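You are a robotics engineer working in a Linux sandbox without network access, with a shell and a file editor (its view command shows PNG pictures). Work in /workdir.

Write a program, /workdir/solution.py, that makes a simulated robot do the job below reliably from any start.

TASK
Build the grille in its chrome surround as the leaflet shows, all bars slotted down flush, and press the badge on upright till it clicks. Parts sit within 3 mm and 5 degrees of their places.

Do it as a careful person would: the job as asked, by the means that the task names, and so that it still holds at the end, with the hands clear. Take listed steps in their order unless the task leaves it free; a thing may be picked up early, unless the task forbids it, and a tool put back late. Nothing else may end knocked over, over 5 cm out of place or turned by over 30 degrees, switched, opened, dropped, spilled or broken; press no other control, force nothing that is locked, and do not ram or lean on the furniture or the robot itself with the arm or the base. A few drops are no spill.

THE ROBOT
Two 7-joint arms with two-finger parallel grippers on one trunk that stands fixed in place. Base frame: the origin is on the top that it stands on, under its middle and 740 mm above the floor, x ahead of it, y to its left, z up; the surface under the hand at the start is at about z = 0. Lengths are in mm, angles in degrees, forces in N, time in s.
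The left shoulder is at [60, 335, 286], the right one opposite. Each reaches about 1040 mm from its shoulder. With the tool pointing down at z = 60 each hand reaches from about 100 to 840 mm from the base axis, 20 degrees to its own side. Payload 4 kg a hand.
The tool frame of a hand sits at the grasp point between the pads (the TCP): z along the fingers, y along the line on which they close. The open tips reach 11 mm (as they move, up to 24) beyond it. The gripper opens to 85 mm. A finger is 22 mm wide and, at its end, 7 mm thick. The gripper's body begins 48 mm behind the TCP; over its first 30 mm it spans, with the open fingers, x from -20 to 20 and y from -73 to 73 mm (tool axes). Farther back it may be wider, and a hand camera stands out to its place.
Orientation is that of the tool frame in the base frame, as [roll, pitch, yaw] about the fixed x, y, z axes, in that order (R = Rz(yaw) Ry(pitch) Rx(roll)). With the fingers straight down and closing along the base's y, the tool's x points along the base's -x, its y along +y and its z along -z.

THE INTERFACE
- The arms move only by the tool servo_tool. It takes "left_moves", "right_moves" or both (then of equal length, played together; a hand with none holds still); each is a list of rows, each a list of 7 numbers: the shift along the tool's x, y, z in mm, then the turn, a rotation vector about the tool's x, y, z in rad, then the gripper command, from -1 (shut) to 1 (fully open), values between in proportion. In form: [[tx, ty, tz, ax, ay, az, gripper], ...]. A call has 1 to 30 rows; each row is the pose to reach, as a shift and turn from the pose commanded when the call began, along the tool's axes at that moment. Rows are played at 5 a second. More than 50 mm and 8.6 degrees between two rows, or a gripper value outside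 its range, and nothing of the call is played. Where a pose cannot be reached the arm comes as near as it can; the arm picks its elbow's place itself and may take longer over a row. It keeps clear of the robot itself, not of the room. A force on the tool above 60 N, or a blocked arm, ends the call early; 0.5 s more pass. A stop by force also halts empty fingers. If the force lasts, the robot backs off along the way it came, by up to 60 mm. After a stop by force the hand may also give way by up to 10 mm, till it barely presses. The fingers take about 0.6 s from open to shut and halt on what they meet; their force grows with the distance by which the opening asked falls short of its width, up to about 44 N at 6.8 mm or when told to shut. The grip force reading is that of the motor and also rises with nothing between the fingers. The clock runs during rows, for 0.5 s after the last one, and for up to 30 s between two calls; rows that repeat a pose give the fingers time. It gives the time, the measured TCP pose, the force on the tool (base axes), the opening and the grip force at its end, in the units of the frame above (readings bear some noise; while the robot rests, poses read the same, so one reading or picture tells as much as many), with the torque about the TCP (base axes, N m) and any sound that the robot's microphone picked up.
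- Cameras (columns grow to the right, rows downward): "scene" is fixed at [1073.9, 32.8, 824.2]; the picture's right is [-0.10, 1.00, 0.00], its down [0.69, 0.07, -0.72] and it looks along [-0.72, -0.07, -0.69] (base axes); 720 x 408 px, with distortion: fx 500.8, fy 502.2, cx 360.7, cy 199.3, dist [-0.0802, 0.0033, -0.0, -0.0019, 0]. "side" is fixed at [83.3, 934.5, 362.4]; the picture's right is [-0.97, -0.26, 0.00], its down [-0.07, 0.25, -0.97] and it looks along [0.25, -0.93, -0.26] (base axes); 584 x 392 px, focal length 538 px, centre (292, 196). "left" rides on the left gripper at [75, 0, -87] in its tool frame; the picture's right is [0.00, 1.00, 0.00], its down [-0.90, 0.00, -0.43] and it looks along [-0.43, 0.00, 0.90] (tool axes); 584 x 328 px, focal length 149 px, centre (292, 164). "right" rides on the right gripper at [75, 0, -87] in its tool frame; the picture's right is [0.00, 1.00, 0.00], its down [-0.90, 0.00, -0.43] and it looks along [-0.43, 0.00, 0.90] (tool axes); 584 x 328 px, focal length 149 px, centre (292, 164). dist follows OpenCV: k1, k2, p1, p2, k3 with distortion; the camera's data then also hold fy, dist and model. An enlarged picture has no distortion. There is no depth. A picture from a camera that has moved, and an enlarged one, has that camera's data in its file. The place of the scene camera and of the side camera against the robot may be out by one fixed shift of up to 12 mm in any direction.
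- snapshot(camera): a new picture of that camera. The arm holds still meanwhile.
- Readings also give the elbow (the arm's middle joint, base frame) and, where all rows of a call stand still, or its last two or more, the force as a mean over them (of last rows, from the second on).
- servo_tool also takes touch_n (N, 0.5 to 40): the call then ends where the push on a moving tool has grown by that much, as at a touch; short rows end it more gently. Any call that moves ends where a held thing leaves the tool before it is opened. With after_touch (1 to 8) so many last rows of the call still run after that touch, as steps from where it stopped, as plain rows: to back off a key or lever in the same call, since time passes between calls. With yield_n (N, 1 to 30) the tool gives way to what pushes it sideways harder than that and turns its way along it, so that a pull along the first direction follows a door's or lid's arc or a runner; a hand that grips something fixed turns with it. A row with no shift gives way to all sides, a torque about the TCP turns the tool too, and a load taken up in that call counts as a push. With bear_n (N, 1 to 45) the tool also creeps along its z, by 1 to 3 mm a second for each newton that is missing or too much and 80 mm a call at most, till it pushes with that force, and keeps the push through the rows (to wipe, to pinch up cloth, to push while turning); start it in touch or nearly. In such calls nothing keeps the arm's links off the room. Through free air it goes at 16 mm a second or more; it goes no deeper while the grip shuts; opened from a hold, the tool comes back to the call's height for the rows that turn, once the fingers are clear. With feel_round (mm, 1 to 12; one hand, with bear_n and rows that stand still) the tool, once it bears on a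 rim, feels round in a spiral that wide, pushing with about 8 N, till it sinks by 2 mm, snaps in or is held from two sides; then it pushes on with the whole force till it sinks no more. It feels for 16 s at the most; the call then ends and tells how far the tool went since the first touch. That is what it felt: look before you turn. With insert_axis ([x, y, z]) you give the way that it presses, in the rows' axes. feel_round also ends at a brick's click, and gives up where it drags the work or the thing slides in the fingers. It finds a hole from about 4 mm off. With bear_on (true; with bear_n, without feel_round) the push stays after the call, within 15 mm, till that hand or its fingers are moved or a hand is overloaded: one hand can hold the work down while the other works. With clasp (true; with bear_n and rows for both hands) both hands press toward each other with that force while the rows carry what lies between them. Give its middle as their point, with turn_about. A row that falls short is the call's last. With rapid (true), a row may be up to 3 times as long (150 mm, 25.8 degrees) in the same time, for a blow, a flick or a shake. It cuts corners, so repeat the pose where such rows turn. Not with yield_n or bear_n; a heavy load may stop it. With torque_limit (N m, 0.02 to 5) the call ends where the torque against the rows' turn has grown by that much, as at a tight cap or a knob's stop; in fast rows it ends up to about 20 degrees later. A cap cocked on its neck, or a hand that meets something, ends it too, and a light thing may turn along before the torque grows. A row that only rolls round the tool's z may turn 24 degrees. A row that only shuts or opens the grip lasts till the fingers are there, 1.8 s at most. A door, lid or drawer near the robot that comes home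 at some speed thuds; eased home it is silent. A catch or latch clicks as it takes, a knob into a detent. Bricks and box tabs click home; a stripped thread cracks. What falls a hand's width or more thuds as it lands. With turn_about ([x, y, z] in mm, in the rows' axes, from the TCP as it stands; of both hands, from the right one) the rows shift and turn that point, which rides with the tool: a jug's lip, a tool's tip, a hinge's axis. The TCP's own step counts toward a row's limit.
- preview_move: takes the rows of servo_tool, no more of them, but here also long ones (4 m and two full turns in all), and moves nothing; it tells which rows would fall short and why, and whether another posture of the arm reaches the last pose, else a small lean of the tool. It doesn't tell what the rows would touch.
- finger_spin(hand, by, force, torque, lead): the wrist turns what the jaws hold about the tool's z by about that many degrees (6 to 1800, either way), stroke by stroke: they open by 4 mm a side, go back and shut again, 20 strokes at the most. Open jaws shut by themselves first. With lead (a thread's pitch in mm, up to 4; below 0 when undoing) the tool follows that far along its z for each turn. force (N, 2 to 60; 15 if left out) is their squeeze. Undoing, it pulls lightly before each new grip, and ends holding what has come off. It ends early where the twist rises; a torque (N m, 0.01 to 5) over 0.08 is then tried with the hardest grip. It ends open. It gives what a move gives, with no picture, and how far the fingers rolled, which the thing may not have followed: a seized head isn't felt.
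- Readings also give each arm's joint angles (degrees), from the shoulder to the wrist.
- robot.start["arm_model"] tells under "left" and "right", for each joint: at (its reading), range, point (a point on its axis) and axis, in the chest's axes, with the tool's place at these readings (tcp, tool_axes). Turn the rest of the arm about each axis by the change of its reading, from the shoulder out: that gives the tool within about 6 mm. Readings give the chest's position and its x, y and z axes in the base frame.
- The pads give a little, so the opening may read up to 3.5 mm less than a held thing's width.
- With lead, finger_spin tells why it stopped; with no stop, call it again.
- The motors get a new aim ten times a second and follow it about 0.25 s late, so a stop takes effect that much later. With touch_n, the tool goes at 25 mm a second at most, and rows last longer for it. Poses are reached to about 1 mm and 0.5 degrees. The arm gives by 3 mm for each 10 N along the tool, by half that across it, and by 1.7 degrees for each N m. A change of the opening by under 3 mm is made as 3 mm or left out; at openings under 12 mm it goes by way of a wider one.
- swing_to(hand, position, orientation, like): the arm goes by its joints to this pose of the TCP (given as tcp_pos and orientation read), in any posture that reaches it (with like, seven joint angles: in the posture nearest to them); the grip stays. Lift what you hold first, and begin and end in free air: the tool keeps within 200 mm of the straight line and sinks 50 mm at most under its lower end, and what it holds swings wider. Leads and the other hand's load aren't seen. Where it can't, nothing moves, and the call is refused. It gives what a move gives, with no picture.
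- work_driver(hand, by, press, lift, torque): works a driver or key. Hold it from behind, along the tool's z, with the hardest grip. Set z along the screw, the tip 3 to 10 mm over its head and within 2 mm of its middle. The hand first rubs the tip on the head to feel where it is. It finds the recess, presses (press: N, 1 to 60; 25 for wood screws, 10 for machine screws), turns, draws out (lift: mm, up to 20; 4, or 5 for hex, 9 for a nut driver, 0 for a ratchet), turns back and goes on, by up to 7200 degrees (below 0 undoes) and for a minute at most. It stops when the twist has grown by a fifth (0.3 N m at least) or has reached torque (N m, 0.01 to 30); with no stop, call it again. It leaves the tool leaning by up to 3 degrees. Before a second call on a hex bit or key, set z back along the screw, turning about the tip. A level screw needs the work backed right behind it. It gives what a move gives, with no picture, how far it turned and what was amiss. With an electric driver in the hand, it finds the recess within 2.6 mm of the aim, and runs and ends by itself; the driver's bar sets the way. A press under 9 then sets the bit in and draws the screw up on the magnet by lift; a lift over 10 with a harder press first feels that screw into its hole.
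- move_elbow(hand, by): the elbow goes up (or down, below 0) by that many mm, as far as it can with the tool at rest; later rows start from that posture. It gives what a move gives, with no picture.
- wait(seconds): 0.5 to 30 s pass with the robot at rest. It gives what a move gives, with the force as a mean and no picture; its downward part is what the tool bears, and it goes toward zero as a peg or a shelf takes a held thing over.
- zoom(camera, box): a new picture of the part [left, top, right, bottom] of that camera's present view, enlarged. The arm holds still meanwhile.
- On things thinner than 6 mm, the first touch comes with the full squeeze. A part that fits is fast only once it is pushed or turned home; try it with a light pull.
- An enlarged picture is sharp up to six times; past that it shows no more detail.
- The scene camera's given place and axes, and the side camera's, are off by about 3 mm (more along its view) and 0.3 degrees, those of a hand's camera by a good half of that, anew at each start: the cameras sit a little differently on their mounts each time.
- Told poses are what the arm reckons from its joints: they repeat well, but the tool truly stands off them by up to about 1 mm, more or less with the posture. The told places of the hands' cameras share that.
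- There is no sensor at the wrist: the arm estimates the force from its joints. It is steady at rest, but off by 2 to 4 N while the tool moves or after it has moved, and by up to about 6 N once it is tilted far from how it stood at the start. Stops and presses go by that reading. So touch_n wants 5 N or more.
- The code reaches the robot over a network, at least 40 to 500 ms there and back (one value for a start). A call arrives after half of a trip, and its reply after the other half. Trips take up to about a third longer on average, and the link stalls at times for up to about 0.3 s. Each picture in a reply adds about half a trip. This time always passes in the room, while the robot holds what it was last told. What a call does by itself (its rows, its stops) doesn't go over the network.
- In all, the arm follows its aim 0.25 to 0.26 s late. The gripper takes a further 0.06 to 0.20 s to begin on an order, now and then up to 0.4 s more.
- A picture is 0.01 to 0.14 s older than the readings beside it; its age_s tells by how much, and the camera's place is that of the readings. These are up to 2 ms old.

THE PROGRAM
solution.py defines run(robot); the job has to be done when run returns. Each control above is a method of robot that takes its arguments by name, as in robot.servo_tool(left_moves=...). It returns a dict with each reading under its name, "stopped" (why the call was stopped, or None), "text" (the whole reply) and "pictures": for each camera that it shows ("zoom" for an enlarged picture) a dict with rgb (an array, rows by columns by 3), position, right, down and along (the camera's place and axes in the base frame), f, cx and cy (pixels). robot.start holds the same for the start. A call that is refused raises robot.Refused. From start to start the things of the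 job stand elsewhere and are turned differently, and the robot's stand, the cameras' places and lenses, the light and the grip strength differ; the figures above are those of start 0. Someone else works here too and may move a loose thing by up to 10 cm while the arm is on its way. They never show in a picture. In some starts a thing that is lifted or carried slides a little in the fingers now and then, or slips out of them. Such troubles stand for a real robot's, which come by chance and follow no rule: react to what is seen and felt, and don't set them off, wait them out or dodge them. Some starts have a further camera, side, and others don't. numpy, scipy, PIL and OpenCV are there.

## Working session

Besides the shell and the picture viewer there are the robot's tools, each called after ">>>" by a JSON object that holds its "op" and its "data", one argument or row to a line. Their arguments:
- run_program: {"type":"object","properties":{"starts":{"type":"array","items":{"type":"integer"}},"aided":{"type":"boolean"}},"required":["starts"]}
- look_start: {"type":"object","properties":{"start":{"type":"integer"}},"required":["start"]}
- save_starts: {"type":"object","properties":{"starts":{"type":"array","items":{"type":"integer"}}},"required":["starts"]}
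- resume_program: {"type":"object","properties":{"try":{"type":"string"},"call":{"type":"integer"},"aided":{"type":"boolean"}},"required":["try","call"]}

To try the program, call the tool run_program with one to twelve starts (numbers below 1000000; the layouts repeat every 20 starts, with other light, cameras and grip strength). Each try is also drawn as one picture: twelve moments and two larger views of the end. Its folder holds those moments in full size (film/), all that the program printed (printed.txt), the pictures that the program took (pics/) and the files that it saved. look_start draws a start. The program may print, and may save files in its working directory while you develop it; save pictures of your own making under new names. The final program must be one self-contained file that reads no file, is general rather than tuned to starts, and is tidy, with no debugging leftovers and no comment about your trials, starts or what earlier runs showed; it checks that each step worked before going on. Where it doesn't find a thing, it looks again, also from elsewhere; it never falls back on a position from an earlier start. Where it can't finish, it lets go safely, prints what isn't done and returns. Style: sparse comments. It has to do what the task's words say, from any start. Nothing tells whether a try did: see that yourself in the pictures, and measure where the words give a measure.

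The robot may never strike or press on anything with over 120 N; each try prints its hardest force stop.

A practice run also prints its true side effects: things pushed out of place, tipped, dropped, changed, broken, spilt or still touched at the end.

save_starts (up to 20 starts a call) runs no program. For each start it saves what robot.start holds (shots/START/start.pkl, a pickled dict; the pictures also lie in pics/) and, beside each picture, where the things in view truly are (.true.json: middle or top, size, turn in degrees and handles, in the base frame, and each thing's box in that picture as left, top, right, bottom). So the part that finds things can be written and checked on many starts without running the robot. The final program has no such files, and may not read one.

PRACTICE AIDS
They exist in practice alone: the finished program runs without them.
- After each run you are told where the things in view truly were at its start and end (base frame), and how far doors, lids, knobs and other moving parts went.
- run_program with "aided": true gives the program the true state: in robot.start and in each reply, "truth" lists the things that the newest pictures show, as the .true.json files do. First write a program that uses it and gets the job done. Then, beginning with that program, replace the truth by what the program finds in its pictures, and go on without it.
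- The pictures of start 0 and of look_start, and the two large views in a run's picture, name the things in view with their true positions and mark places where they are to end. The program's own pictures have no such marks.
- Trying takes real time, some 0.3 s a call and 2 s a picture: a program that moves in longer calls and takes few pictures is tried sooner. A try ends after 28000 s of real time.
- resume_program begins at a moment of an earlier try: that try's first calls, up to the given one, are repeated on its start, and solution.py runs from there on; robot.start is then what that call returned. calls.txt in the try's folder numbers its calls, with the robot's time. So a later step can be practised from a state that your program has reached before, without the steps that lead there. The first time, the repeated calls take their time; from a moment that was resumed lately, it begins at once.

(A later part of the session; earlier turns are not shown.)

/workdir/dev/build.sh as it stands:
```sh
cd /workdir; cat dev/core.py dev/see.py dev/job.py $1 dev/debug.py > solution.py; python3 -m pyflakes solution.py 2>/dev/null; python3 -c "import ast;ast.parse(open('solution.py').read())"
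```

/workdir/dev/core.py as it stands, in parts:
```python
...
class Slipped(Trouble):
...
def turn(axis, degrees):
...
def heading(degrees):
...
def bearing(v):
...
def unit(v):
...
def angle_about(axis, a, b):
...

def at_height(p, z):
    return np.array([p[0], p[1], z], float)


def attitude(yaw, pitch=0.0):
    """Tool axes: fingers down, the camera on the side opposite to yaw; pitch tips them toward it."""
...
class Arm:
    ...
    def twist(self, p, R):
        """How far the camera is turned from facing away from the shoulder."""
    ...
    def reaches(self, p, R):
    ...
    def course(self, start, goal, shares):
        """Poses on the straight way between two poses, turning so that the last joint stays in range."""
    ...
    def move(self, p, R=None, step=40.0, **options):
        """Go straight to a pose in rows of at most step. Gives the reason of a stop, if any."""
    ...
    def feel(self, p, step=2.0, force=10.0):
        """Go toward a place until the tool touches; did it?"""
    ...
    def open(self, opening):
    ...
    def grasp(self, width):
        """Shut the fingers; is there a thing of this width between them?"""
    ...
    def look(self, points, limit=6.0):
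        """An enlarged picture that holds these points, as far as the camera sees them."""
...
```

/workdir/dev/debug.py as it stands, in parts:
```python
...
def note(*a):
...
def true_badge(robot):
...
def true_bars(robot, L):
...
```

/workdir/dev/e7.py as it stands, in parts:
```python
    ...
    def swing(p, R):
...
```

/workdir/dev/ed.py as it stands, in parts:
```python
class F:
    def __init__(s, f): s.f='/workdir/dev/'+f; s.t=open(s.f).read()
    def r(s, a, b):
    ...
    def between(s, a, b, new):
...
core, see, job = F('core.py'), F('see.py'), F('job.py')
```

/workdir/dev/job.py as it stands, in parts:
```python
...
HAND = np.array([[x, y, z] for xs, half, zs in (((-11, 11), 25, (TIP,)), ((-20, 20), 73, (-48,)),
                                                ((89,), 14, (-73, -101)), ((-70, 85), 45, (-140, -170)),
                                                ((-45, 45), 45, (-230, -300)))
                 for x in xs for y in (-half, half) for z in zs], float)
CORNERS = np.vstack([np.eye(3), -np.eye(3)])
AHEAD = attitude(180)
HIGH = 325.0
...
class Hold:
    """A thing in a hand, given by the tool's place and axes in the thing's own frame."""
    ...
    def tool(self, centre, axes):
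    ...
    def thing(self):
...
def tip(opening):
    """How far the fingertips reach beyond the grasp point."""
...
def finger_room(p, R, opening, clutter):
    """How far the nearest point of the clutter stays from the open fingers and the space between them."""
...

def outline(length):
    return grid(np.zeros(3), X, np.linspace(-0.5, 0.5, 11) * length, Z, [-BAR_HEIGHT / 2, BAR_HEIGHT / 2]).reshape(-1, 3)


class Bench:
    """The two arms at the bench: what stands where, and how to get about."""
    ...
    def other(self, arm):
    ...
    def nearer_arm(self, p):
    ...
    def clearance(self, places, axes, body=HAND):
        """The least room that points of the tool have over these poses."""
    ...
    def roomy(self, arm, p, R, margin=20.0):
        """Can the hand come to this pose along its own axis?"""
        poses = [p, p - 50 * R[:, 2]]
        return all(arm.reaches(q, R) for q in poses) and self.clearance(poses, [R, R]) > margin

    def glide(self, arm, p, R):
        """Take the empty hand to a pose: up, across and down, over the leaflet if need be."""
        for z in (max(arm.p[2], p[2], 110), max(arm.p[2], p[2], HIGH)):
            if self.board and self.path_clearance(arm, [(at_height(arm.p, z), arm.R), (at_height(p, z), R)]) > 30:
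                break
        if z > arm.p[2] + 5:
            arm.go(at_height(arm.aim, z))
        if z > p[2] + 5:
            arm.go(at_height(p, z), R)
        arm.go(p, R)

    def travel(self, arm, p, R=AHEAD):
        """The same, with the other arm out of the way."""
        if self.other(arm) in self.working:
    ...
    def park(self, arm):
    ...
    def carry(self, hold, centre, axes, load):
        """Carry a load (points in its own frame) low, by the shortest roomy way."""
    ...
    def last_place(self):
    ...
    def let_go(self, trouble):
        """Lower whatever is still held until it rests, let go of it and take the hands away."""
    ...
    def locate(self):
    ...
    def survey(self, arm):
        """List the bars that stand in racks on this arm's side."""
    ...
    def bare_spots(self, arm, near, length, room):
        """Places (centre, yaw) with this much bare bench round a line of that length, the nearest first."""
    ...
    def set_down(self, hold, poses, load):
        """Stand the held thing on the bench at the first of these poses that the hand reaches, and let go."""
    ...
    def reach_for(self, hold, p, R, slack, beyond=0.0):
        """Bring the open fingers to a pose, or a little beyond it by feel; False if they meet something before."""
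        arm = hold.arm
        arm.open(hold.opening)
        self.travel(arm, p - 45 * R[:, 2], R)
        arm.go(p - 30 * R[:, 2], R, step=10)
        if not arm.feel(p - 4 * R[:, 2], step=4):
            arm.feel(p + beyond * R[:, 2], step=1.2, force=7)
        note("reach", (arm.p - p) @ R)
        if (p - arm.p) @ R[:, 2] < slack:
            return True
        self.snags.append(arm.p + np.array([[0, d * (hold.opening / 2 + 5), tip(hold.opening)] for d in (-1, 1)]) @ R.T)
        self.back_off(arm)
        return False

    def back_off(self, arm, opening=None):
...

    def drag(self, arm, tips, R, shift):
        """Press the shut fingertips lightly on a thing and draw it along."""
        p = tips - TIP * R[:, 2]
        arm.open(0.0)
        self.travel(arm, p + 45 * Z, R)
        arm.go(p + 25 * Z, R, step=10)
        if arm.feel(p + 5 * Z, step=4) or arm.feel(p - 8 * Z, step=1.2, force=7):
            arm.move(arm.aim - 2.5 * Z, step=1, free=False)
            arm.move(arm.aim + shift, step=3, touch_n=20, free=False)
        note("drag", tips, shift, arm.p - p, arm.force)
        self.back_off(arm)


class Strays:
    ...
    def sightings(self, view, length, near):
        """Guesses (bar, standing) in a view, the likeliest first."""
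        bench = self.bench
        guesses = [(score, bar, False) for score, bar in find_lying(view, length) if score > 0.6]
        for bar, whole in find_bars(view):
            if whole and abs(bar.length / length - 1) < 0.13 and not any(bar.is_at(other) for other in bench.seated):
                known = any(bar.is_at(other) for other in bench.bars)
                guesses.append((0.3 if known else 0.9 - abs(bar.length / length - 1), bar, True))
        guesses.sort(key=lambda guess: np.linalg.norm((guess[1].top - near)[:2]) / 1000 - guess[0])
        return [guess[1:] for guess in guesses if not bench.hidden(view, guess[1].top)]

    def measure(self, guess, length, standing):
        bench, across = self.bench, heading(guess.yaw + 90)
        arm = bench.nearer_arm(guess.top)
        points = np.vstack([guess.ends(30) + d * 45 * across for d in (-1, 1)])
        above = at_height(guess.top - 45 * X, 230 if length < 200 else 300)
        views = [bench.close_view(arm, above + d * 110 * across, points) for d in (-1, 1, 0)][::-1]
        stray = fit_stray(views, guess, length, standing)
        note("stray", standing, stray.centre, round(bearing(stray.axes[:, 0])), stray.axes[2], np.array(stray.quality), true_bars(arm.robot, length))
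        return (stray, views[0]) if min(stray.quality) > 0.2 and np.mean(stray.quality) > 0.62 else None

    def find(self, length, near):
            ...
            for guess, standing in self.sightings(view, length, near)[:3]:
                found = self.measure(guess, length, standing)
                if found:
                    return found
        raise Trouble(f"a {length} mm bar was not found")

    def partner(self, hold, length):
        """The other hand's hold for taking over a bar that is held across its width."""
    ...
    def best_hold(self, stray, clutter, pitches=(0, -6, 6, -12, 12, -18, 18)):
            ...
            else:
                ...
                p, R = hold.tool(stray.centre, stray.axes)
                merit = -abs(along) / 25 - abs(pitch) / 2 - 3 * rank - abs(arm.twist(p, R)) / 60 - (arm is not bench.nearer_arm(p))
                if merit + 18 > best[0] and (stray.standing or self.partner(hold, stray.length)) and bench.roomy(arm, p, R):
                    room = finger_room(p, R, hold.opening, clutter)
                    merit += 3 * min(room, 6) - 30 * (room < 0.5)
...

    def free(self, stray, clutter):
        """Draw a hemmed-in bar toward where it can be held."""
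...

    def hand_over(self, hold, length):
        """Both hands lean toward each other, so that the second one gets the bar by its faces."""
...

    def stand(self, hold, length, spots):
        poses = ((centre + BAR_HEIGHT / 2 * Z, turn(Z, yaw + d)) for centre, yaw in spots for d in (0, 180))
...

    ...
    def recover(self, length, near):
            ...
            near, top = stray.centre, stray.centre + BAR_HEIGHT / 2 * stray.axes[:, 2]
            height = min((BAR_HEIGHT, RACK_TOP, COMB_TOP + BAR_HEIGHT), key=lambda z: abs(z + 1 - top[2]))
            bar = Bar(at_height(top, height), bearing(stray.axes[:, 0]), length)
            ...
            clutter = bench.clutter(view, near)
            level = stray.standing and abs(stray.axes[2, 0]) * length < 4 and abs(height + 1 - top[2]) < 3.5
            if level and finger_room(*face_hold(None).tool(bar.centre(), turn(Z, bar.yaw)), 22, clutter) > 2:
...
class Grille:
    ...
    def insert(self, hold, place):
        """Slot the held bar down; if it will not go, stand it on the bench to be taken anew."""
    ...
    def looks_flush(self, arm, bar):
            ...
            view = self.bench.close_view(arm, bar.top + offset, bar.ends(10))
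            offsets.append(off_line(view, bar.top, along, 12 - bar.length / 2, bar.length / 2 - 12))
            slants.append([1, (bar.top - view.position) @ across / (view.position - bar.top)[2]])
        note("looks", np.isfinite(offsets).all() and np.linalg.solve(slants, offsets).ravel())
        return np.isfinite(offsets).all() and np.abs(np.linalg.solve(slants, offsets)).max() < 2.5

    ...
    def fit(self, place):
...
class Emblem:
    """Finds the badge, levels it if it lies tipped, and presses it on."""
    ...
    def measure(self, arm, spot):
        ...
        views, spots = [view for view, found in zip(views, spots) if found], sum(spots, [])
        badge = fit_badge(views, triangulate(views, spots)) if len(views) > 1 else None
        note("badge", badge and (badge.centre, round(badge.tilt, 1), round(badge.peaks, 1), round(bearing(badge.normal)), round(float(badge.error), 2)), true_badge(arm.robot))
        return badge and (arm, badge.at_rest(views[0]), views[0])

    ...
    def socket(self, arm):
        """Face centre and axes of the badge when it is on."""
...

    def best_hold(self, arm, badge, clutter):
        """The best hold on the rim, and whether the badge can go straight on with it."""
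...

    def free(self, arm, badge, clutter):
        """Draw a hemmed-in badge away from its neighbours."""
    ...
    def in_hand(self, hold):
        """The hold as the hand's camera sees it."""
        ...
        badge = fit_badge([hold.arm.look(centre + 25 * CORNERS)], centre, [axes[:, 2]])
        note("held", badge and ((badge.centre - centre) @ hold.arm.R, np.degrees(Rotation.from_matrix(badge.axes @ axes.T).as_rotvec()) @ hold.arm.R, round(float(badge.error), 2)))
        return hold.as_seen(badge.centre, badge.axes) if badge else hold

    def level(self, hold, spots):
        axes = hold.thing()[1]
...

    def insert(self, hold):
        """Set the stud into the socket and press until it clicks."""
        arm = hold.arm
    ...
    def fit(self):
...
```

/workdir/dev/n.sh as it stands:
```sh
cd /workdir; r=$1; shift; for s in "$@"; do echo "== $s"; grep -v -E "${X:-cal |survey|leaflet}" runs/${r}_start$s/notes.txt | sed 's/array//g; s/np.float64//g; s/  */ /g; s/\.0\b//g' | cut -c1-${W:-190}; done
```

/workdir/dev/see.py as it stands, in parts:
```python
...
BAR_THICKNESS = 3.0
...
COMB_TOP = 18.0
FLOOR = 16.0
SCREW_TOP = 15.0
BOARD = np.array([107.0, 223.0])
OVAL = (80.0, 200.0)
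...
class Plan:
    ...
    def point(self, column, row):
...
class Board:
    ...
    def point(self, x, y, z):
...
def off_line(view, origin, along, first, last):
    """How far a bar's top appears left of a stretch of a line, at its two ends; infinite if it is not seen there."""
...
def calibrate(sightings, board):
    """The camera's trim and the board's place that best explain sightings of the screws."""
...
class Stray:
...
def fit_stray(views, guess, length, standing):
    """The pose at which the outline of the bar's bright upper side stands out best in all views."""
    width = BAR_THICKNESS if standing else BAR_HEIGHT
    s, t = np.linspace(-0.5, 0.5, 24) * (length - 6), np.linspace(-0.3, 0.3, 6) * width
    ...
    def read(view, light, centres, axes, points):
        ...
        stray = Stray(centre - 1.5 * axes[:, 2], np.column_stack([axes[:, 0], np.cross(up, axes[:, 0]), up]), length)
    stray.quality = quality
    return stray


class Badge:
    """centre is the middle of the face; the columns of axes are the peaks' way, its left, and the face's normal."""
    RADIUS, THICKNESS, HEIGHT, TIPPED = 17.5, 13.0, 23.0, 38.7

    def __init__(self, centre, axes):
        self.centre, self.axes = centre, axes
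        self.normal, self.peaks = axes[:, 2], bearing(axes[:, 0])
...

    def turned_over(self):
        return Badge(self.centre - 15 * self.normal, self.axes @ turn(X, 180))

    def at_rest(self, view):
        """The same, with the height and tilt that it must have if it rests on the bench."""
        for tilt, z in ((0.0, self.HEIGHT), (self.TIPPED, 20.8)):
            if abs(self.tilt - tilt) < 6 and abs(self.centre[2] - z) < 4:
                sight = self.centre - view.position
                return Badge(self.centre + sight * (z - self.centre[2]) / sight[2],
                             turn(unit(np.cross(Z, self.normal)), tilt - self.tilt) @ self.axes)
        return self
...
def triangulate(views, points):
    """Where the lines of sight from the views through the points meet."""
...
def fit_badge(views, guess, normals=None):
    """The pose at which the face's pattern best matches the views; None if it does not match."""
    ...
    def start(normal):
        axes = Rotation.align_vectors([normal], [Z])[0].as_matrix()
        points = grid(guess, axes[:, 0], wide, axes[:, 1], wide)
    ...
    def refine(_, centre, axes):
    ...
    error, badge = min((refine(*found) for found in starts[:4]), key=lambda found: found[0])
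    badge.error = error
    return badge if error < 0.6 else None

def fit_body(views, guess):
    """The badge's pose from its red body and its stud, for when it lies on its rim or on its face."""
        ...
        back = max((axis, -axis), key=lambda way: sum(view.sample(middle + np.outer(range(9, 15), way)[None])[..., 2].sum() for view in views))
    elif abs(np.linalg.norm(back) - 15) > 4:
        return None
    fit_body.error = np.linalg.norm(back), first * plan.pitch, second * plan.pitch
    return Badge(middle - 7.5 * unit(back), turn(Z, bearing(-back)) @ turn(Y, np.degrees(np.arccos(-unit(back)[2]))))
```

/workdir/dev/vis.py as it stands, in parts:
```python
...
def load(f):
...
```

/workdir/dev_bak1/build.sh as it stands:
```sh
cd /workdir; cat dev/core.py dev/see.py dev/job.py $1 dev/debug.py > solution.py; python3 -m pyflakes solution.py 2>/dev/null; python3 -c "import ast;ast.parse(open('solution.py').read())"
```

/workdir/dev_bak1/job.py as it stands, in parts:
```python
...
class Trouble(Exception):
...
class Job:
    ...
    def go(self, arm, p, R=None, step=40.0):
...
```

```bash
cd /workdir/dev; cat ed.py; python3 - <<'E'
from ed import *
see.r('''    elif abs(np.linalg.norm(back) - 15) > 4:
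        return None
    fit_body.error = np.linalg.norm(back), first * plan.pitch, second * plan.pitch
    return Badge(middle - 7.5 * unit(back),''','''    elif abs(np.linalg.norm(back) - 14) > 3.5:
        return None
    return Badge(middle - 8.5 * unit(back),''')
see.r('''    def turned_over(self):
''','''    def turned_over(self):
        """The same disc with its back taken for the face."""
''')
see.r("for tilt, z in ((0.0, self.HEIGHT), (self.TIPPED, 20.8)):","for tilt, z in self.RESTS:")
see.r('''    RADIUS, THICKNESS, HEIGHT, TIPPED = 17.5, 13.0, 23.0, 38.7
''','''    RADIUS, THICKNESS, HEIGHT, TIPPED = 17.5, 13.0, 23.0, 38.7
    # Tilt and height of the face when it stands on its stud, lies tipped, stands on its rim or lies face down.
    RESTS = (0.0, HEIGHT), (TIPPED, 20.8), (90.0, RADIUS), (180.0, 0.0)
''')
see.r('''    stray.quality = quality
    return stray
''','''    return stray, np.mean(quality) if min(quality) > 0.2 else 0.0
''')
see.r('''in all views."""
    width''','''in all views, and how well."""
    width''')
see.r('''FLOOR = 16.0
''','''FLOOR = 16.0
GLINT = 1.7  # a bar's bright top shows this much above its edge
''')

job.r('''        return all(arm.reaches(q, R) for q in poses) and self.clearance(poses, [R, R]) > margin
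''','''        return all(arm.reaches(q, R) for q in poses) and self.clearance(poses, [R, R]) > margin and is_aloft(p, R)
''')
job.r('''def outline(length):''','''def is_aloft(p, R):
    """Does all of the hand but its fingers stay above the things on the bench?"""
    return p[2] + (HAND[HAND[:, 2] < 0] @ R[2]).min() > 40


def outline(length):''')
job.r('''            arm.go(at_height(p, z), R)
        arm.go(p, R)
''','''            arm.go(at_height(p, z), R)
        if z >= max(HIGH - 5, p[2] + 50) and abs(arm.joints[2]) > 25 and arm.reaches(at_height(p, z + 20), R):
            arm.swing(at_height(p, z + 20), R)
        arm.go(p, R)
''')
job.r('''    def drag(self, arm, tips, R, shift):''','''    def hand_over(self, hold, meetings, load, width):
        """Pass the held thing on at the first meeting (centre, axes, the other hand's hold) that there is room for."""
        giver, taker = hold.arm, self.other(hold.arm)
        for centre, axes, second in meetings:
            if all(self.roomy(h.arm, *h.tool(centre, axes)) for h in (hold, second)) and self.clearance(centre, axes, load) > 30:
                break
        else:
            raise Trouble("the hands cannot meet")
        half_way = centre + 30 * Z, between(axes @ hold.axes[:, 2], -Z, 0.5) @ axes
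        self.carry(hold, *half_way, load)
        giver.swing(*hold.tool(*half_way))
        giver.go(*hold.tool(centre, axes), step=25)
        p, R = second.tool(*hold.thing())
        taker.open(second.opening)
        self.working.append(taker)
        taker.go(p - 110 * R[:, 2], R)
        taker.go(p - 35 * R[:, 2], R, step=15)
        blocked = taker.feel(p, step=4)
        note("meet", centre, blocked, (taker.p - p) @ R, taker.joints.round(), giver.joints.round())
        if blocked or not taker.grasp(width):
            self.back_off(taker, second.opening)
            self.park(taker)
            raise Trouble("a part was not taken over")
        self.back_off(giver, giver.held + 14)
        self.park(giver)
        return second

    def drag(self, arm, tips, R, shift):''')
s=open('job.py').read()
a=s.index('''    def hand_over(self, hold, length):'''); b=s.index('''    def stand(self, hold, length, spots):''')
s=s[:a]+'''    def slanted(self, hold):
        """Axes of a bar that is held across its width, with its top edge leaning toward the other hand."""
        return min((turn(X, 45 * hold.arm.side) @ turn(Z, flip) for flip in (0, 180)), key=lambda axes: (axes @ hold.axes)[2, 2])

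    def hand_over(self, hold, length):
        """Both hands lean toward each other, so that the second one gets the bar by its faces."""
        taken, slanted = self.partner(hold, length), self.slanted(hold)
        second = Hold(taken.arm, taken.place, attitude(180 * (slanted[0, 0] > 0)), taken.opening)
        meetings = (([x, 0, z] - hold.place[0] / 2 * slanted[:, 0], turn(Z, yaw) @ slanted, second)
                    for z, yaw, x in product((130, 190), (0, -15, 15), (380, 420, 340, 460, 300)))
        return self.bench.hand_over(hold, meetings, outline(length), BAR_THICKNESS)

'''+s[b:]
open('job.py','w').write(s)
E
python3 - <<'E'
import os; os.chdir('/workdir/dev')
from ed import *
core.r('''def at_height(p, z):''','''def between(a, b, share=1.0):
    """The shortest turn from one direction to another, or a share of it."""
    hinge = unit(np.cross(a, b))
    return turn(hinge, share * angle_about(hinge, a, b))


def at_height(p, z):''')
job.r('''(arm is not bench.nearer_arm(p))
                if merit''','''(arm is not bench.nearer_arm(p))
                merit -= 3 * (not stray.standing and (self.slanted(hold) @ hold.axes)[0, 0] < 0)
                if merit''')
job.r('''        stray = fit_stray(views, guess, length, standing)
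        note("stray", standing, stray.centre, round(bearing(stray.axes[:, 0])), stray.axes[2], np.array(stray.quality), true_bars(arm.robot, length))
        return (stray, views[0]) if min(stray.quality) > 0.2 and np.mean(stray.quality) > 0.62 else None
''','''        stray, quality = fit_stray(views, guess, length, standing)
        note("stray", standing, stray.centre, round(bearing(stray.axes[:, 0])), stray.axes[2], round(quality, 2), true_bars(arm.robot, length))
        return quality, stray, views[0]
''')
job.r('''        bench = self.bench
        stations = [near - 20 * X] +''','''        bench, best = self.bench, (0.0,)
        stations = [near - 20 * X] +''')
job.r('''                found = self.measure(guess, length, standing)
                if found:
                    return found
        raise Trouble(f"a {length} mm bar was not found")
''','''                best = max(best, self.measure(guess, length, standing), key=lambda found: found[0])
                if best[0] > 0.62:
                    return best[1:]
        if best[0] > 0.5:
            return best[1:]
        raise Trouble(f"a {length} mm bar was not found")
''')
job.r("key=lambda z: abs(z + 1 - top[2]))","key=lambda z: abs(z + GLINT - top[2]))")
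job.r("abs(height + 1 - top[2]) < 3.5","abs(height + GLINT - top[2]) < 3")
job.r('''            offsets.append(off_line(view, bar.top, along,''','''            offsets.append(off_line(view, bar.top + GLINT * Z, along,''')
job.r("np.linalg.solve(slants, offsets)).max() < 2.5","np.linalg.solve(slants, offsets)).max() < 2")
job.r('''        if not arm.feel(p - 4 * R[:, 2], step=4):
            arm.feel(p + beyond * R[:, 2], step=1.2, force=7)
''','''        arm.feel(p - 4 * R[:, 2], step=4) or arm.feel(p + beyond * R[:, 2], step=1.2, force=7)
        if (p - arm.p) @ R[:, 2] > 1.5 - beyond / 2:
            arm.feel(p + beyond * R[:, 2], step=1.5)
''')
job.r('''        badge = fit_badge(views, triangulate(views, spots)) if len(views) > 1 else None
        note("badge", badge and (badge.centre, round(badge.tilt, 1), round(badge.peaks, 1), round(bearing(badge.normal)), round(float(badge.error), 2)), true_badge(arm.robot))
''','''        if len(views) < 2:
            return None
        guess = triangulate(views, spots)
        badge = fit_badge(views, guess) or fit_body(views, guess)
        note("badge", badge and (badge.centre, round(badge.tilt, 1), round(badge.peaks, 1), round(bearing(badge.normal))), true_badge(arm.robot))
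''')
see.r('''    badge.error = error
''','')
job.r(", round(float(badge.error), 2)))","))")
see.r('''    def at_rest(self, view):''','''    def tilted(self, tilt):
        """Its axes when tilted that far, the same way as now."""
        return turn(unit(np.cross(Z, self.normal)), tilt - self.tilt) @ self.axes

    def at_rest(self, view):''')
see.r('''                return Badge(self.centre + sight * (z - self.centre[2]) / sight[2],
                             turn(unit(np.cross(Z, self.normal)), tilt - self.tilt) @ self.axes)''','''                return Badge(self.centre + sight * (z - self.centre[2]) / sight[2], self.tilted(tilt))''')
see.r("axes = Rotation.align_vectors([normal], [Z])[0].as_matrix()","axes = between(Z, normal)")
s=open('job.py').read()
a=s.index('''    def best_hold(self, arm, badge, clutter):'''); b=s.index('''    def free(self, arm, badge, clutter):''')
s=s[:a]+'''    def rest(self, hold, badge):
        """Height and axes in which the held badge can be set down: on its stud, or tipped if it is held too aslant."""
        tilt, z = Badge.RESTS[int(hold.axes[2, 2] > -0.8)]
        return z * Z, badge.tilted(tilt)

    def best_hold(self, arm, badge, clutter):
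        """The best hold on the rim, and whether the badge can go straight on with it."""
        disc = badge.turned_over() if badge.tilt > 115 else badge
        bench, hinge, options = self.bench, unit(np.cross(Z, disc.normal)), []
        if disc.tilt < 12:
            leans = [(attitude(yaw), 0.0) for yaw in range(0, 360, 10)]
        else:
            leans = [(turn(hinge, share * disc.tilt) @ attitude(bearing(hinge) + side), (1 - share) * disc.tilt)
                     for side in (-90, 90) for share in (1.0, 0.75, 0.5, 0.25, 0.0)]
        for (R, skew), depth in product(leans, (12.5, 10.0, 7.5)):
            p = disc.centre - 7.5 * disc.normal + R[:, 2] * (depth - 7.5 - tip(2 * Badge.RADIUS))
            hold = Hold(arm, (p - badge.centre) @ badge.axes, badge.axes.T @ R, 45.0)
            room = finger_room(p, R, hold.opening, clutter)
            if room > 0 and bench.roomy(arm, p, R) and (disc is not badge or is_aloft(*hold.tool(*self.rest(hold, badge)))):
                final = hold.tool(*self.socket(arm))
                direct = bool(disc is badge and skew < 1 and depth > 9 and bench.roomy(arm, *final))
                strain = max(abs(arm.twist(*pose)) for pose in ((p, R), final)[:1 + direct])
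                options.append((3 * min(room, 5) + 6 * direct + depth - abs(skew - 15) / 5 - strain / 50, hold, direct))
        return max(options, key=lambda option: option[0])[1:] if options else (None, False)

'''+s[b:]
a=s.index('''    def level(self, hold, spots):'''); b=s.index('''    def insert(self, hold):
        """Set the stud''')
s=s[:a]+'''    def turn_over(self, hold):
        """The hands point at each other, and the second one takes the badge from its face's side, fingers crosswise."""
        bench, giver = self.bench, hold.arm
        across = unit(np.cross(Z, hold.axes[:, 1]))
        seconds = [Hold(bench.other(giver), (tip(2 * Badge.RADIUS) - 11.5) * Z, attitude(bearing(across) + side), 45.0) for side in (-90, 90)]
        meetings = [(np.array([x, 0, 150]), turn(X, -90 * giver.side) @ attitude(180 - roll * giver.side) @ hold.axes.T, second)
                    for x in bench.board.centre[0] + np.array([130, 90, 50]) for roll in (45, 135) for second in seconds]
        meetings.sort(key=lambda meeting: (meeting[1] @ meeting[2].axes)[2, 0] < 0)
        return bench.hand_over(hold, meetings, self.STUD, 2 * Badge.RADIUS)

    def level(self, hold, spots):
        hold = self.in_hand(hold)
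        lift, axes = self.rest(hold, Badge(*hold.thing()))
        poses = ((centre + lift, turn(Z, yaw) @ axes) for centre, _ in spots for yaw in (0, 45, -45, 90, -90, 135, -135, 180))
        return self.bench.set_down(hold, (pose for pose in poses if abs(hold.arm.twist(*hold.tool(*pose))) < 120), self.STUD)[0]

'''+s[b:]
open('job.py','w').write(s)
E
python3 - <<'E'
import os; os.chdir('/workdir/dev')
from ed import *
job.r('''        badge = fit_badge([hold.arm.look(centre + 25 * CORNERS)], centre, [axes[:, 2]])
''','''        badge = fit_badge([hold.arm.look(centre + 25 * CORNERS)], centre, [axes[:, 2]])
''')
see.r('''    error, badge = min((refine(*found) for found in starts[:4]), key=lambda found: found[0])''','''    error, badge = min((refine(*found) for found in starts[:4]), key=lambda found: found[0], default=(1.0, None))''')
job.r('''                spots = [] if direct else bench.bare_spots(arm, at_height(near, 0), 0, 50)
''','''                face_down = hold.axes[2, 2] > 0.5
                last = bench.other(arm) if face_down else arm
                spots = [] if direct else bench.bare_spots(last, bench.board.point(150, 150 * last.side, 0) if face_down else near, 0, 50)
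''')
job.r('''                    near = self.level(self.in_hand(hold), spots)
            except Trouble as trouble:
                near = arm.p
''','''                    near = self.level(self.turn_over(hold) if face_down else hold, spots)
            except Trouble as trouble:
                near = bench.last_place()
''')
E
cat e4.py e7.py | head -70
```

```text
class F:
    def __init__(s, f): s.f='/workdir/dev/'+f; s.t=open(s.f).read()
    def r(s, a, b):
        assert s.t.count(a)==1, (s.t.count(a), a); s.t=s.t.replace(a,b); open(s.f,'w').write(s.t)
    def between(s, a, b, new):
        assert s.t.count(a)==1, (s.t.count(a), a); i=s.t.index(a); j=s.t.index(b,i+1); s.t=s.t[:i]+new+s.t[j:]; open(s.f,'w').write(s.t)
core, see, job = F('core.py'), F('see.py'), F('job.py')


def run(robot):
    J = Job(robot); J.locate()
    for A in (J.right, J.left): J.calibrate(A); J.survey(A)
    rng = np.random.default_rng(int(abs(J.left.trim[0]) * 1e6))
    samples = []
    first = rng.integers(3)
    for k, place in enumerate(PLACES):
        try:
            hold = J.fetch(place); A = hold.arm
            if k % 3 != first and k != 11: J.insert(hold, place); continue
            c0 = hold.thing()[0]
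            centre, axes = J.seat(A, place); p, R = hold.tool(centre, axes); p = p + (CARRY - centre[2]) * Z
            path = []; go = J.go; J.go = lambda arm, p, R, step: path.append((p, R))
            J.carry(A, p, R, hold.in_tool(outline(place[0]))); J.go = go
            d = np.linalg.norm(path[0][0] - A.aim); n = int(rng.integers(1, 11))
            sh = np.minimum(np.cumsum(np.r_[0.3, 0.7, np.ones(12)])[:n + 3] * min(22, d / 8) / d, 1)
            P, Q = A.course((A.aim, A.aim_axes), path[0], sh)
            rows = np.column_stack([(P - A.aim) @ A.aim_axes, Rotation.from_matrix(A.aim_axes.T @ Q).as_rotvec(), np.where(np.arange(len(P)) < n - 1, -1, -0.65)])
            A.read(robot.servo_tool(**{A.name + '_moves': rows.tolist()})); A.aim, A.aim_axes, A.opening = A.p, A.R, 15
        except Trouble as t:
            note('TROUBLE', t); continue
        mid = (c0 + A.p) / 2
        J.overview(A, max(mid[0], 280), mid[1]); i0 = robot.n
        T = [t for t in _things(robot) if 'bar' in t['name'] and t['size'][0] == place[0]]
        T.sort(key=lambda t: np.linalg.norm((t['centre'] - mid)[:2]) + 100 * (t['tilt'] < 3))
        if not T: continue
        t = T[0]; c = np.array(t['centre']); a = heading(t['yaw']); idx = [i0]
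        for lat in (-110, 110, 0):
            q = at_height(c + lat * np.cross(Z, a) + 10 * X, 230 if place[0] < 200 else 300) - (45 * X if lat == 0 else 0)
            while not A.reaches(q, AHEAD) and q[2] < 400: q = q + [8, 0, 8]
            J.travel(A, q); A.look([c + s * a * (place[0] / 2 + 25) + w * np.cross(Z, a) for s in (-1, 1) for w in (-35, 35)]); idx.append(robot.n)
        note('DROP', place[0], n, c0.round(), t['centre'], t['yaw'], t['tilt'], t['foot_top_z'])
        samples.append(dict(idx=idx, t=t, trim=A.trim, mid=mid, board=(J.board.centre, J.board.yaw), leaf=(J.leaflet.foot, J.leaflet.yaw), all=_things(robot), bars=[(b.top, b.yaw, b.length) for b in J.bars]))
        _pk.dump(samples, open('drops.pkl', 'wb'))

def run(robot):
    B = Bench.__new__(Bench)
    import pickle
    st = dict(robot.start); s0 = pickle.load(open('/workdir/shots/14/start.pkl', 'rb'))
    st.setdefault('arm_model', s0['arm_model']); st['pictures'] = s0['pictures']; robot.start = st
    A = Arm(robot, 'left'); A.opening = 38
    def show(t): print(t, A.p.round(), A.joints.round(), A.reply['left_elbow'])
    def swing(p, R):
        try:
            A.read(robot.swing_to(hand='left', position=list(map(float, p)), orientation=Rotation.from_matrix(R).as_euler('xyz', degrees=True).tolist(), like=A.posture(np.array(p), R).tolist())); A.aim, A.aim_axes = A.p, A.R; show('swung'); return True
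        except robot.Refused as e: print('refused', str(e)[:200])
    show('start')
    swing([380, 520, 365], AHEAD)
    A.read(robot.move_elbow(hand='left', by=300)); show('elbow')
    for p, R in (([380, 520, 365], AHEAD), ([520, 450, 450], AHEAD), ([600, 400, 500], attitude(180, 45)), ([380, 520, 365], AHEAD)):
        swing(p, R)
    for cam in (0, 180):
        A.go(np.array([380, 14, 325.]), attitude(cam - 1)); A.go(np.array([380, 14, 144.])); show('down')
        A.read(robot.move_elbow(hand='left', by=300)); show('elbow')
        for t in (25, 45):
            A.go(A.aim, turn(X, -t) @ attitude(cam), step=25); show(t)
            A.read(robot.move_elbow(hand='left', by=300)); show('elbow')
        A.go(A.aim, attitude(cam - 1), step=25); show('back')
```

```bash
cd /workdir/dev; python3 - <<'E'
from ed import *
job.r('''                face_down = hold.axes[2, 2] > 0.5
                last = bench.other(arm) if face_down else arm
                spots = [] if direct else bench.bare_spots(last, bench.board.point(150, 150 * last.side, 0) if face_down else near, 0, 50)
''','''                if badge.face_down:
                    spots = bench.bare_spots(bench.other(arm), bench.board.point(150, -150 * arm.side, 0), 0, 50)
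                else:
                    spots = [] if direct else bench.bare_spots(arm, near, 0, 50)
''')
job.r("self.turn_over(hold) if face_down else hold","self.turn_over(hold) if badge.face_down else hold")
job.r("disc = badge.turned_over() if badge.tilt > 115 else badge","disc = badge.turned_over() if badge.face_down else badge")
job.r("(disc is not badge or is_aloft(","(badge.face_down or is_aloft(")
job.r("direct = bool(disc is badge and skew < 1","direct = bool(not badge.face_down and skew < 1")
see.r('''np.clip(self.normal[2], -1, 1))))
''','''np.clip(self.normal[2], -1, 1))))
        self.face_down = self.tilt > 115
''')
E
cat > res.py <<'E'

def resumed(robot):
    import pickle
    st = dict(robot.start); s0 = pickle.load(open('/workdir/shots/14/start.pkl', 'rb'))
    st.setdefault('arm_model', s0['arm_model']); st['pictures'] = s0['pictures']; robot.start = st
    B = Bench(robot)
    for A in B.arms: A.opening = min(85, A.width + 0.5)
    return B
E
cat > e8.py <<'E'

def run(robot):
    B = resumed(robot); B.locate()
    for A in (B.right, B.left): B.calibrate(A)
    try:
        Emblem(B).fit(); print('ALL DONE')
    except Trouble as t: print('FAILED', t)
E
sh build.sh "dev/res.py dev/e8.py"
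```

```text
(no output)
```

>>> {"op": "resume_program", "data": {
  "try": "017_start12",
  "call": 612,
  "aided": true
}}

```text
start 12: the program ran to its end; ended at 1618 s after 176 calls; force stops 0; side effects: none; picture: runs/020_start12/film.png
truly, at the start (base frame, mm): long grille bar middle [359.0, -356.0, 20.0], turned 0.0 degrees; long grille bar middle [360.0, -389.0, 20.0], turned 0.0 degrees; long grille bar middle [360.0, -422.0, 20.0], turned 0.0 degrees; long grille bar middle [360.0, -455.0, 20.0], turned 0.0 degrees; grille cross bar middle [309.0, 312.0, 20.0], turned -5.0 degrees; grille cross bar middle [306.0, 279.0, 20.0], turned -5.0 degrees; grille cross bar middle [304.0, 246.0, 20.0], turned -5.0 degrees; grille cross bar middle [301.0, 213.0, 20.0], turned -5.0 degrees; grille cross bar middle [515.0, 321.0, 20.0], turned -29.0 degrees; grille cross bar middle [499.0, 292.0, 20.0], turned -29.0 degrees; grille cross bar middle [483.0, 264.0, 20.0], turned -29.0 degrees; grille cross bar middle [468.0, 235.0, 20.0], turned -29.0 degrees; grille badge middle [517.0, -512.0, 11.0], turned -167.0 degrees; slotted block middle [360.0, -406.0, 9.0], turned 0.0 degrees; drilled block middle [505.0, -270.0, 9.0], turned -90.0 degrees; grille leaflet middle [654.0, -100.0, 133.0], turned -90.0 degrees
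truly, at the end (base frame, mm): long grille bar middle [281.0, -100.0, 28.0], turned 90.0 degrees; long grille bar middle [317.0, -100.0, 28.0], turned -90.0 degrees; long grille bar middle [389.0, -100.0, 28.0], turned -90.0 degrees; long grille bar middle [353.0, -100.0, 28.0], turned 90.0 degrees; grille cross bar middle [335.0, -34.0, 28.0], turned 0.0 degrees; grille cross bar middle [335.0, 54.0, 28.0], turned 0.0 degrees; grille cross bar middle [335.0, -78.0, 28.0], turned 1.0 degrees; grille cross bar middle [335.0, 10.0, 28.0], turned 0.0 degrees; grille cross bar middle [335.0, -210.0, 28.0], turned 0.0 degrees; grille cross bar middle [335.0, -122.0, 28.0], turned 0.0 degrees; grille cross bar middle [336.0, -255.0, 28.0], turned 0.0 degrees; grille cross bar middle [335.0, -166.0, 28.0], turned 0.0 degrees; grille badge middle [431.0, -100.0, 49.0], turned -92.0 degrees; drilled block middle [505.0, -271.0, 9.0], turned -90.0 degrees; grille leaflet middle [654.0, -100.0, 133.0], turned -90.0 degrees; slotted block middle [360.0, -406.0, 9.0], turned 0.0 degrees
Trouble: a part slipped out of the fingers
Trouble: the left hand did not get through (the arm fell short)
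ALL DONE
```

```bash
cd /workdir; W=200 sh dev/n.sh 020 12
```

```text
== 12
#56 badge (([ 577.15, -478.94, 0.31]), 179.8, -65.7, 114) [([577, -479, 11], 134, 180)]
#56 hold ('right', ([ 0. , -0. , -25.5]), -200, False)
#67 reach [ 0.3 -0.49 -0.2 ]
#70 TROUBLE a part slipped out of the fingers
#81 badge (([ 521.57, -126.04, 0.33]), 179.5, -37.1, 143) [([522, -126, 11], 168, 180)]
#81 hold ('right', ([ -0., 0., -28.]), -10, False)
#94 reach [-0.11 0.16 -0.4 ]
#105 meet [464.56 0. 150. ] False [-0.62 -0.63 0.29] [-42. 104. -76. 109. -1. 22. 156.] [-14. 68. -18. 110. -82. 74. 130.]
#111 held (([ 1.06, 0.37, -2.52]), ([-0.16, -0.81, 24.93]))
#115 set down True [433.01 178.04 23. ] [ 0.3 0.17 -0.17] [-0.6 0. 2.2]
#128 badge (([433.2 , 177.83, 23.12]), 1, 137.9, 164) [([433, 178, 11], 138, 0)]
#128 hold ('left', ([-0. , -0. , 10.5]), -150, True)
#134 reach [-0.1 -0.03 -0.3 ]
#139 held (([-0.13, -0.03, 0.91]), ([-0.01, -1.15, 0.26]))
#141 stud [ 0.45 -0.03 3.59]
#142 press 15 [ 0.45 -0.13 -0.61] 
#143 press 27 [ 0.55 -0.23 -0.71] 
#144 press 40 [ 0.35 -0.53 -2.71] 
#146 TROUBLE the left hand did not get through (the arm fell short)
#157 badge (([ 430.7 , -100.03, 62.23]), 0.4, -1.9, 172) [([431, -100, 50], -2, 0)]
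#162 thumb [ 0.34 -0.23 -3.8 ] [-11.3 12.3 44.8] snap
#176 badge (([ 430.46, -100.03, 61.08]), 0.2, -2.1, 47) [([431, -100, 49], -2, 0)]
```

```bash
cd /workdir; grep -E "^(6[89]|70|71|14[0-8]|16[0-3]) " runs/020_start12/log.txt | cut -c1-260
```

```text
68 servo 1359.2 r p[577.4, -478.5, 25.6] o[-179.9, 0.0, -20.3] F[-1.8, -1.3, -0.2] w34.7 g42.6 j[-9, 50, 13, 87, -14, 45, 7]   
69 servo 1362.8 r p[577.7, -478.9, 121.4] o[-179.9, -0.1, -20.3] F[-0.9, -2.1, -1.0] w34.7 g43.0 j[-8, 41, 14, 83, -11, 57, 5]   
70 servo 1366.8 r p[497.2, -149.3, 174.8] o[-156.8, -22.5, 21.9] F[-1.2, -1.1, -0.8] w0.0 g31.8 j[-13, 26, -23, 113, -36, 33, 49]  stopped in row 16 (right hand): the held thing left the tool; the commanded pose is now the measured one ['heard: thud', 'stopped
71 servo 1368.5 r p[497.3, -149.4, 174.8] o[-156.7, -22.5, 21.8] F[-1.2, -1.3, -0.7] w0.0 g31.8 j[-13, 26, -23, 113, -36, 33, 49]   
140 servo 1528.4 l p[430.6, -99.9, 89.6] o[-179.9, -1.0, -107.7] F[-0.5, -0.1, 0.3] w34.7 g43.1 j[28, 54, -42, 77, 37, 62, 33]   
141 servo 1531.7 l p[431.0, -99.9, 77.5] o[-179.9, -1.0, -107.7] F[0.4, -1.0, 1.0] w34.7 g42.7 j[28, 55, -42, 77, 37, 61, 33] {'touch_n': 7}  
142 servo 1535.0 l p[431.0, -100.0, 73.3] o[-179.9, -1.0, -107.7] F[-0.7, -0.4, 1.9] w34.7 g42.5 j[28, 55, -41, 78, 37, 60, 33] {'touch_n': 15} stopped in row 13 (left hand): the force on the tool changed by as much as was asked; the commanded pose now lies on
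143 servo 1538.7 l p[431.1, -100.1, 73.2] o[-179.9, -1.0, -107.7] F[-0.1, -0.8, 1.7] w34.7 g42.9 j[28, 55, -41, 78, 37, 60, 33] {'touch_n': 27} stopped in row 14 (left hand): the force on the tool changed by as much as was asked; the commanded pose now lies on
144 servo 1543.0 l p[430.9, -100.4, 71.2] o[-179.9, -1.0, -107.6] F[-6.3, 7.2, 33.6] w34.7 g42.4 j[28, 55, -41, 78, 37, 60, 33] {'touch_n': 40}  
145 servo 1545.0 l p[430.8, -100.0, 71.4] o[-179.9, -1.0, -107.7] F[-0.6, -1.5, 0.9] w50.1 g0.1 j[28, 55, -41, 78, 37, 60, 33]   
146 servo 1547.6 l p[431.2, -98.5, 101.9] o[-179.9, -1.0, -107.7] F[0.4, -1.1, 0.9] w50.1 g0.1 j[28, 53, -42, 76, 35, 63, 34]   
147 servo 1549.3 l p[431.0, -98.3, 114.4] o[-179.9, -1.0, -107.7] F[-1.6, 0.0, 0.9] w50.1 g0.1 j[28, 52, -42, 76, 35, 65, 35]   
148 servo 1552.1 l p[431.0, -97.7, 325.5] o[-179.9, -1.0, -107.7] F[-1.1, -0.1, -0.3] w50.1 g0.0 j[31, 42, -46, 51, 28, 95, 43]   
160 servo 1573.7 l p[430.3, -100.3, 116.1] o[179.9, 0.1, 0.0] F[-0.7, -0.2, 0.7] w0.0 g34.3 j[38, 47, -21, 75, 18, 61, -62]   
161 servo 1579.6 l p[431.2, -100.5, 83.6] o[179.8, -0.1, 0.0] F[-2.0, -0.1, 7.8] w0.0 g33.1 j[38, 49, -20, 77, 18, 57, -62] {'touch_n': 10.0}  
162 servo 1582.8 l p[430.9, -100.2, 82.7] o[179.9, -0.1, 0.0] F[-11.3, 12.3, 44.8] w0.0 g32.8 j[38, 49, -20, 77, 18, 57, -62] {'bear_n': 45}  ['heard: snap']
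163 servo 1586.5 l p[429.7, -99.9, 128.5] o[179.8, 0.0, 0.0] F[-1.2, -1.2, 0.1] w0.0 g34.3 j[38, 46, -21, 74, 16, 62, -61]   
```

```bash
cd /workdir/dev; python3 - <<'E'
from ed import *
core.r("np.linalg.norm(self.p - p) > 15 or","np.linalg.norm(self.p - p) > 15 + 0.6 * np.linalg.norm(self.force) or")
job.r('''        taker.go(p - 110 * R[:, 2], R)
''','''        taker.swing(p - 130 * R[:, 2] + 50 * Z, R)
        taker.go(p - 110 * R[:, 2], R)
''')
job.r('''                        arm.feel(at_height(arm.aim, p[2] - 22), step=1.2, force=force)
                        note("press", force, arm.p - p, arm.heard)
''','''                        arm.feel(at_height(arm.aim, p[2] - 26), step=1.2, force=force)
                        note("press", force, arm.p - p, arm.heard)
                arm.move(at_height(arm.aim, arm.p[2]), step=5, free=False)
''')
job.r('''        note("thumb", arm.p - p, arm.force, arm.heard)
''','''        if "snap" not in arm.heard:
            arm.move(arm.aim - 5 * Z, step=1, free=False)
        note("thumb", arm.p - p, arm.force, arm.heard)
''')
E
cat > e9.py <<'E'

def drop(A, P, Q, n):
    g = 2 * (A.held + 12) / 85 - 1
    rows = np.column_stack([(P - A.aim) @ A.aim_axes, Rotation.from_matrix(A.aim_axes.T @ Q).as_rotvec(), np.where(np.arange(len(P)) < n - 1, -1, g)])
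    A.read(A.robot.servo_tool(**{A.name + '_moves': rows.tolist()})); A.aim, A.aim_axes, A.opening, A.held = A.p, A.R, A.held + 12, 0
    note('DROPPED', n, A.p.round()); raise Slipped('injected')

def run(robot):
    B = Bench(robot); B.locate()
    for A in (B.right, B.left): B.calibrate(A); B.survey(A)
    rng = np.random.default_rng(int(abs(B.left.trim[0]) * 1e6))
    E = Emblem(B); insert = E.insert; left = [3]
    class Again(Exception): pass
    def dropping(hold):
        if not left[0]: return insert(hold)
        left[0] -= 1; A = hold.arm
        c, axes = E.socket(A)
        p = c + [rng.uniform(0, 60), rng.uniform(-150, 150), 60]
        R = turn(heading(rng.uniform(0, 360)), rng.uniform(10, 40)) @ A.aim_axes
        for k in range(20):
            if B.roomy(A, p, R, 30): break
            R = turn(heading(rng.uniform(0, 360)), rng.uniform(10, 40)) @ AHEAD
        B.carry(hold, *Hold.thing(type('H', (), dict(arm=type('A', (), dict(p=p, R=R)), axes=hold.axes, place=hold.place))), E.STUD)
        P, Q = A.course((A.aim, A.aim_axes), (A.aim + rng.uniform(0, 40) * heading(rng.uniform(90, 270)), A.aim_axes), np.linspace(0.2, 1, 5))
        try: drop(A, P, Q, 1)
        except Slipped as s: B.let_go(s); raise Again
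    E.insert = dropping
    try:
        while True:
            try: E.fit(); break
            except Again: pass
        print('ALL DONE')
    except Trouble as t: print('FAILED', t)
E
sh build.sh dev/e9.py
```

```text
(no output)
```

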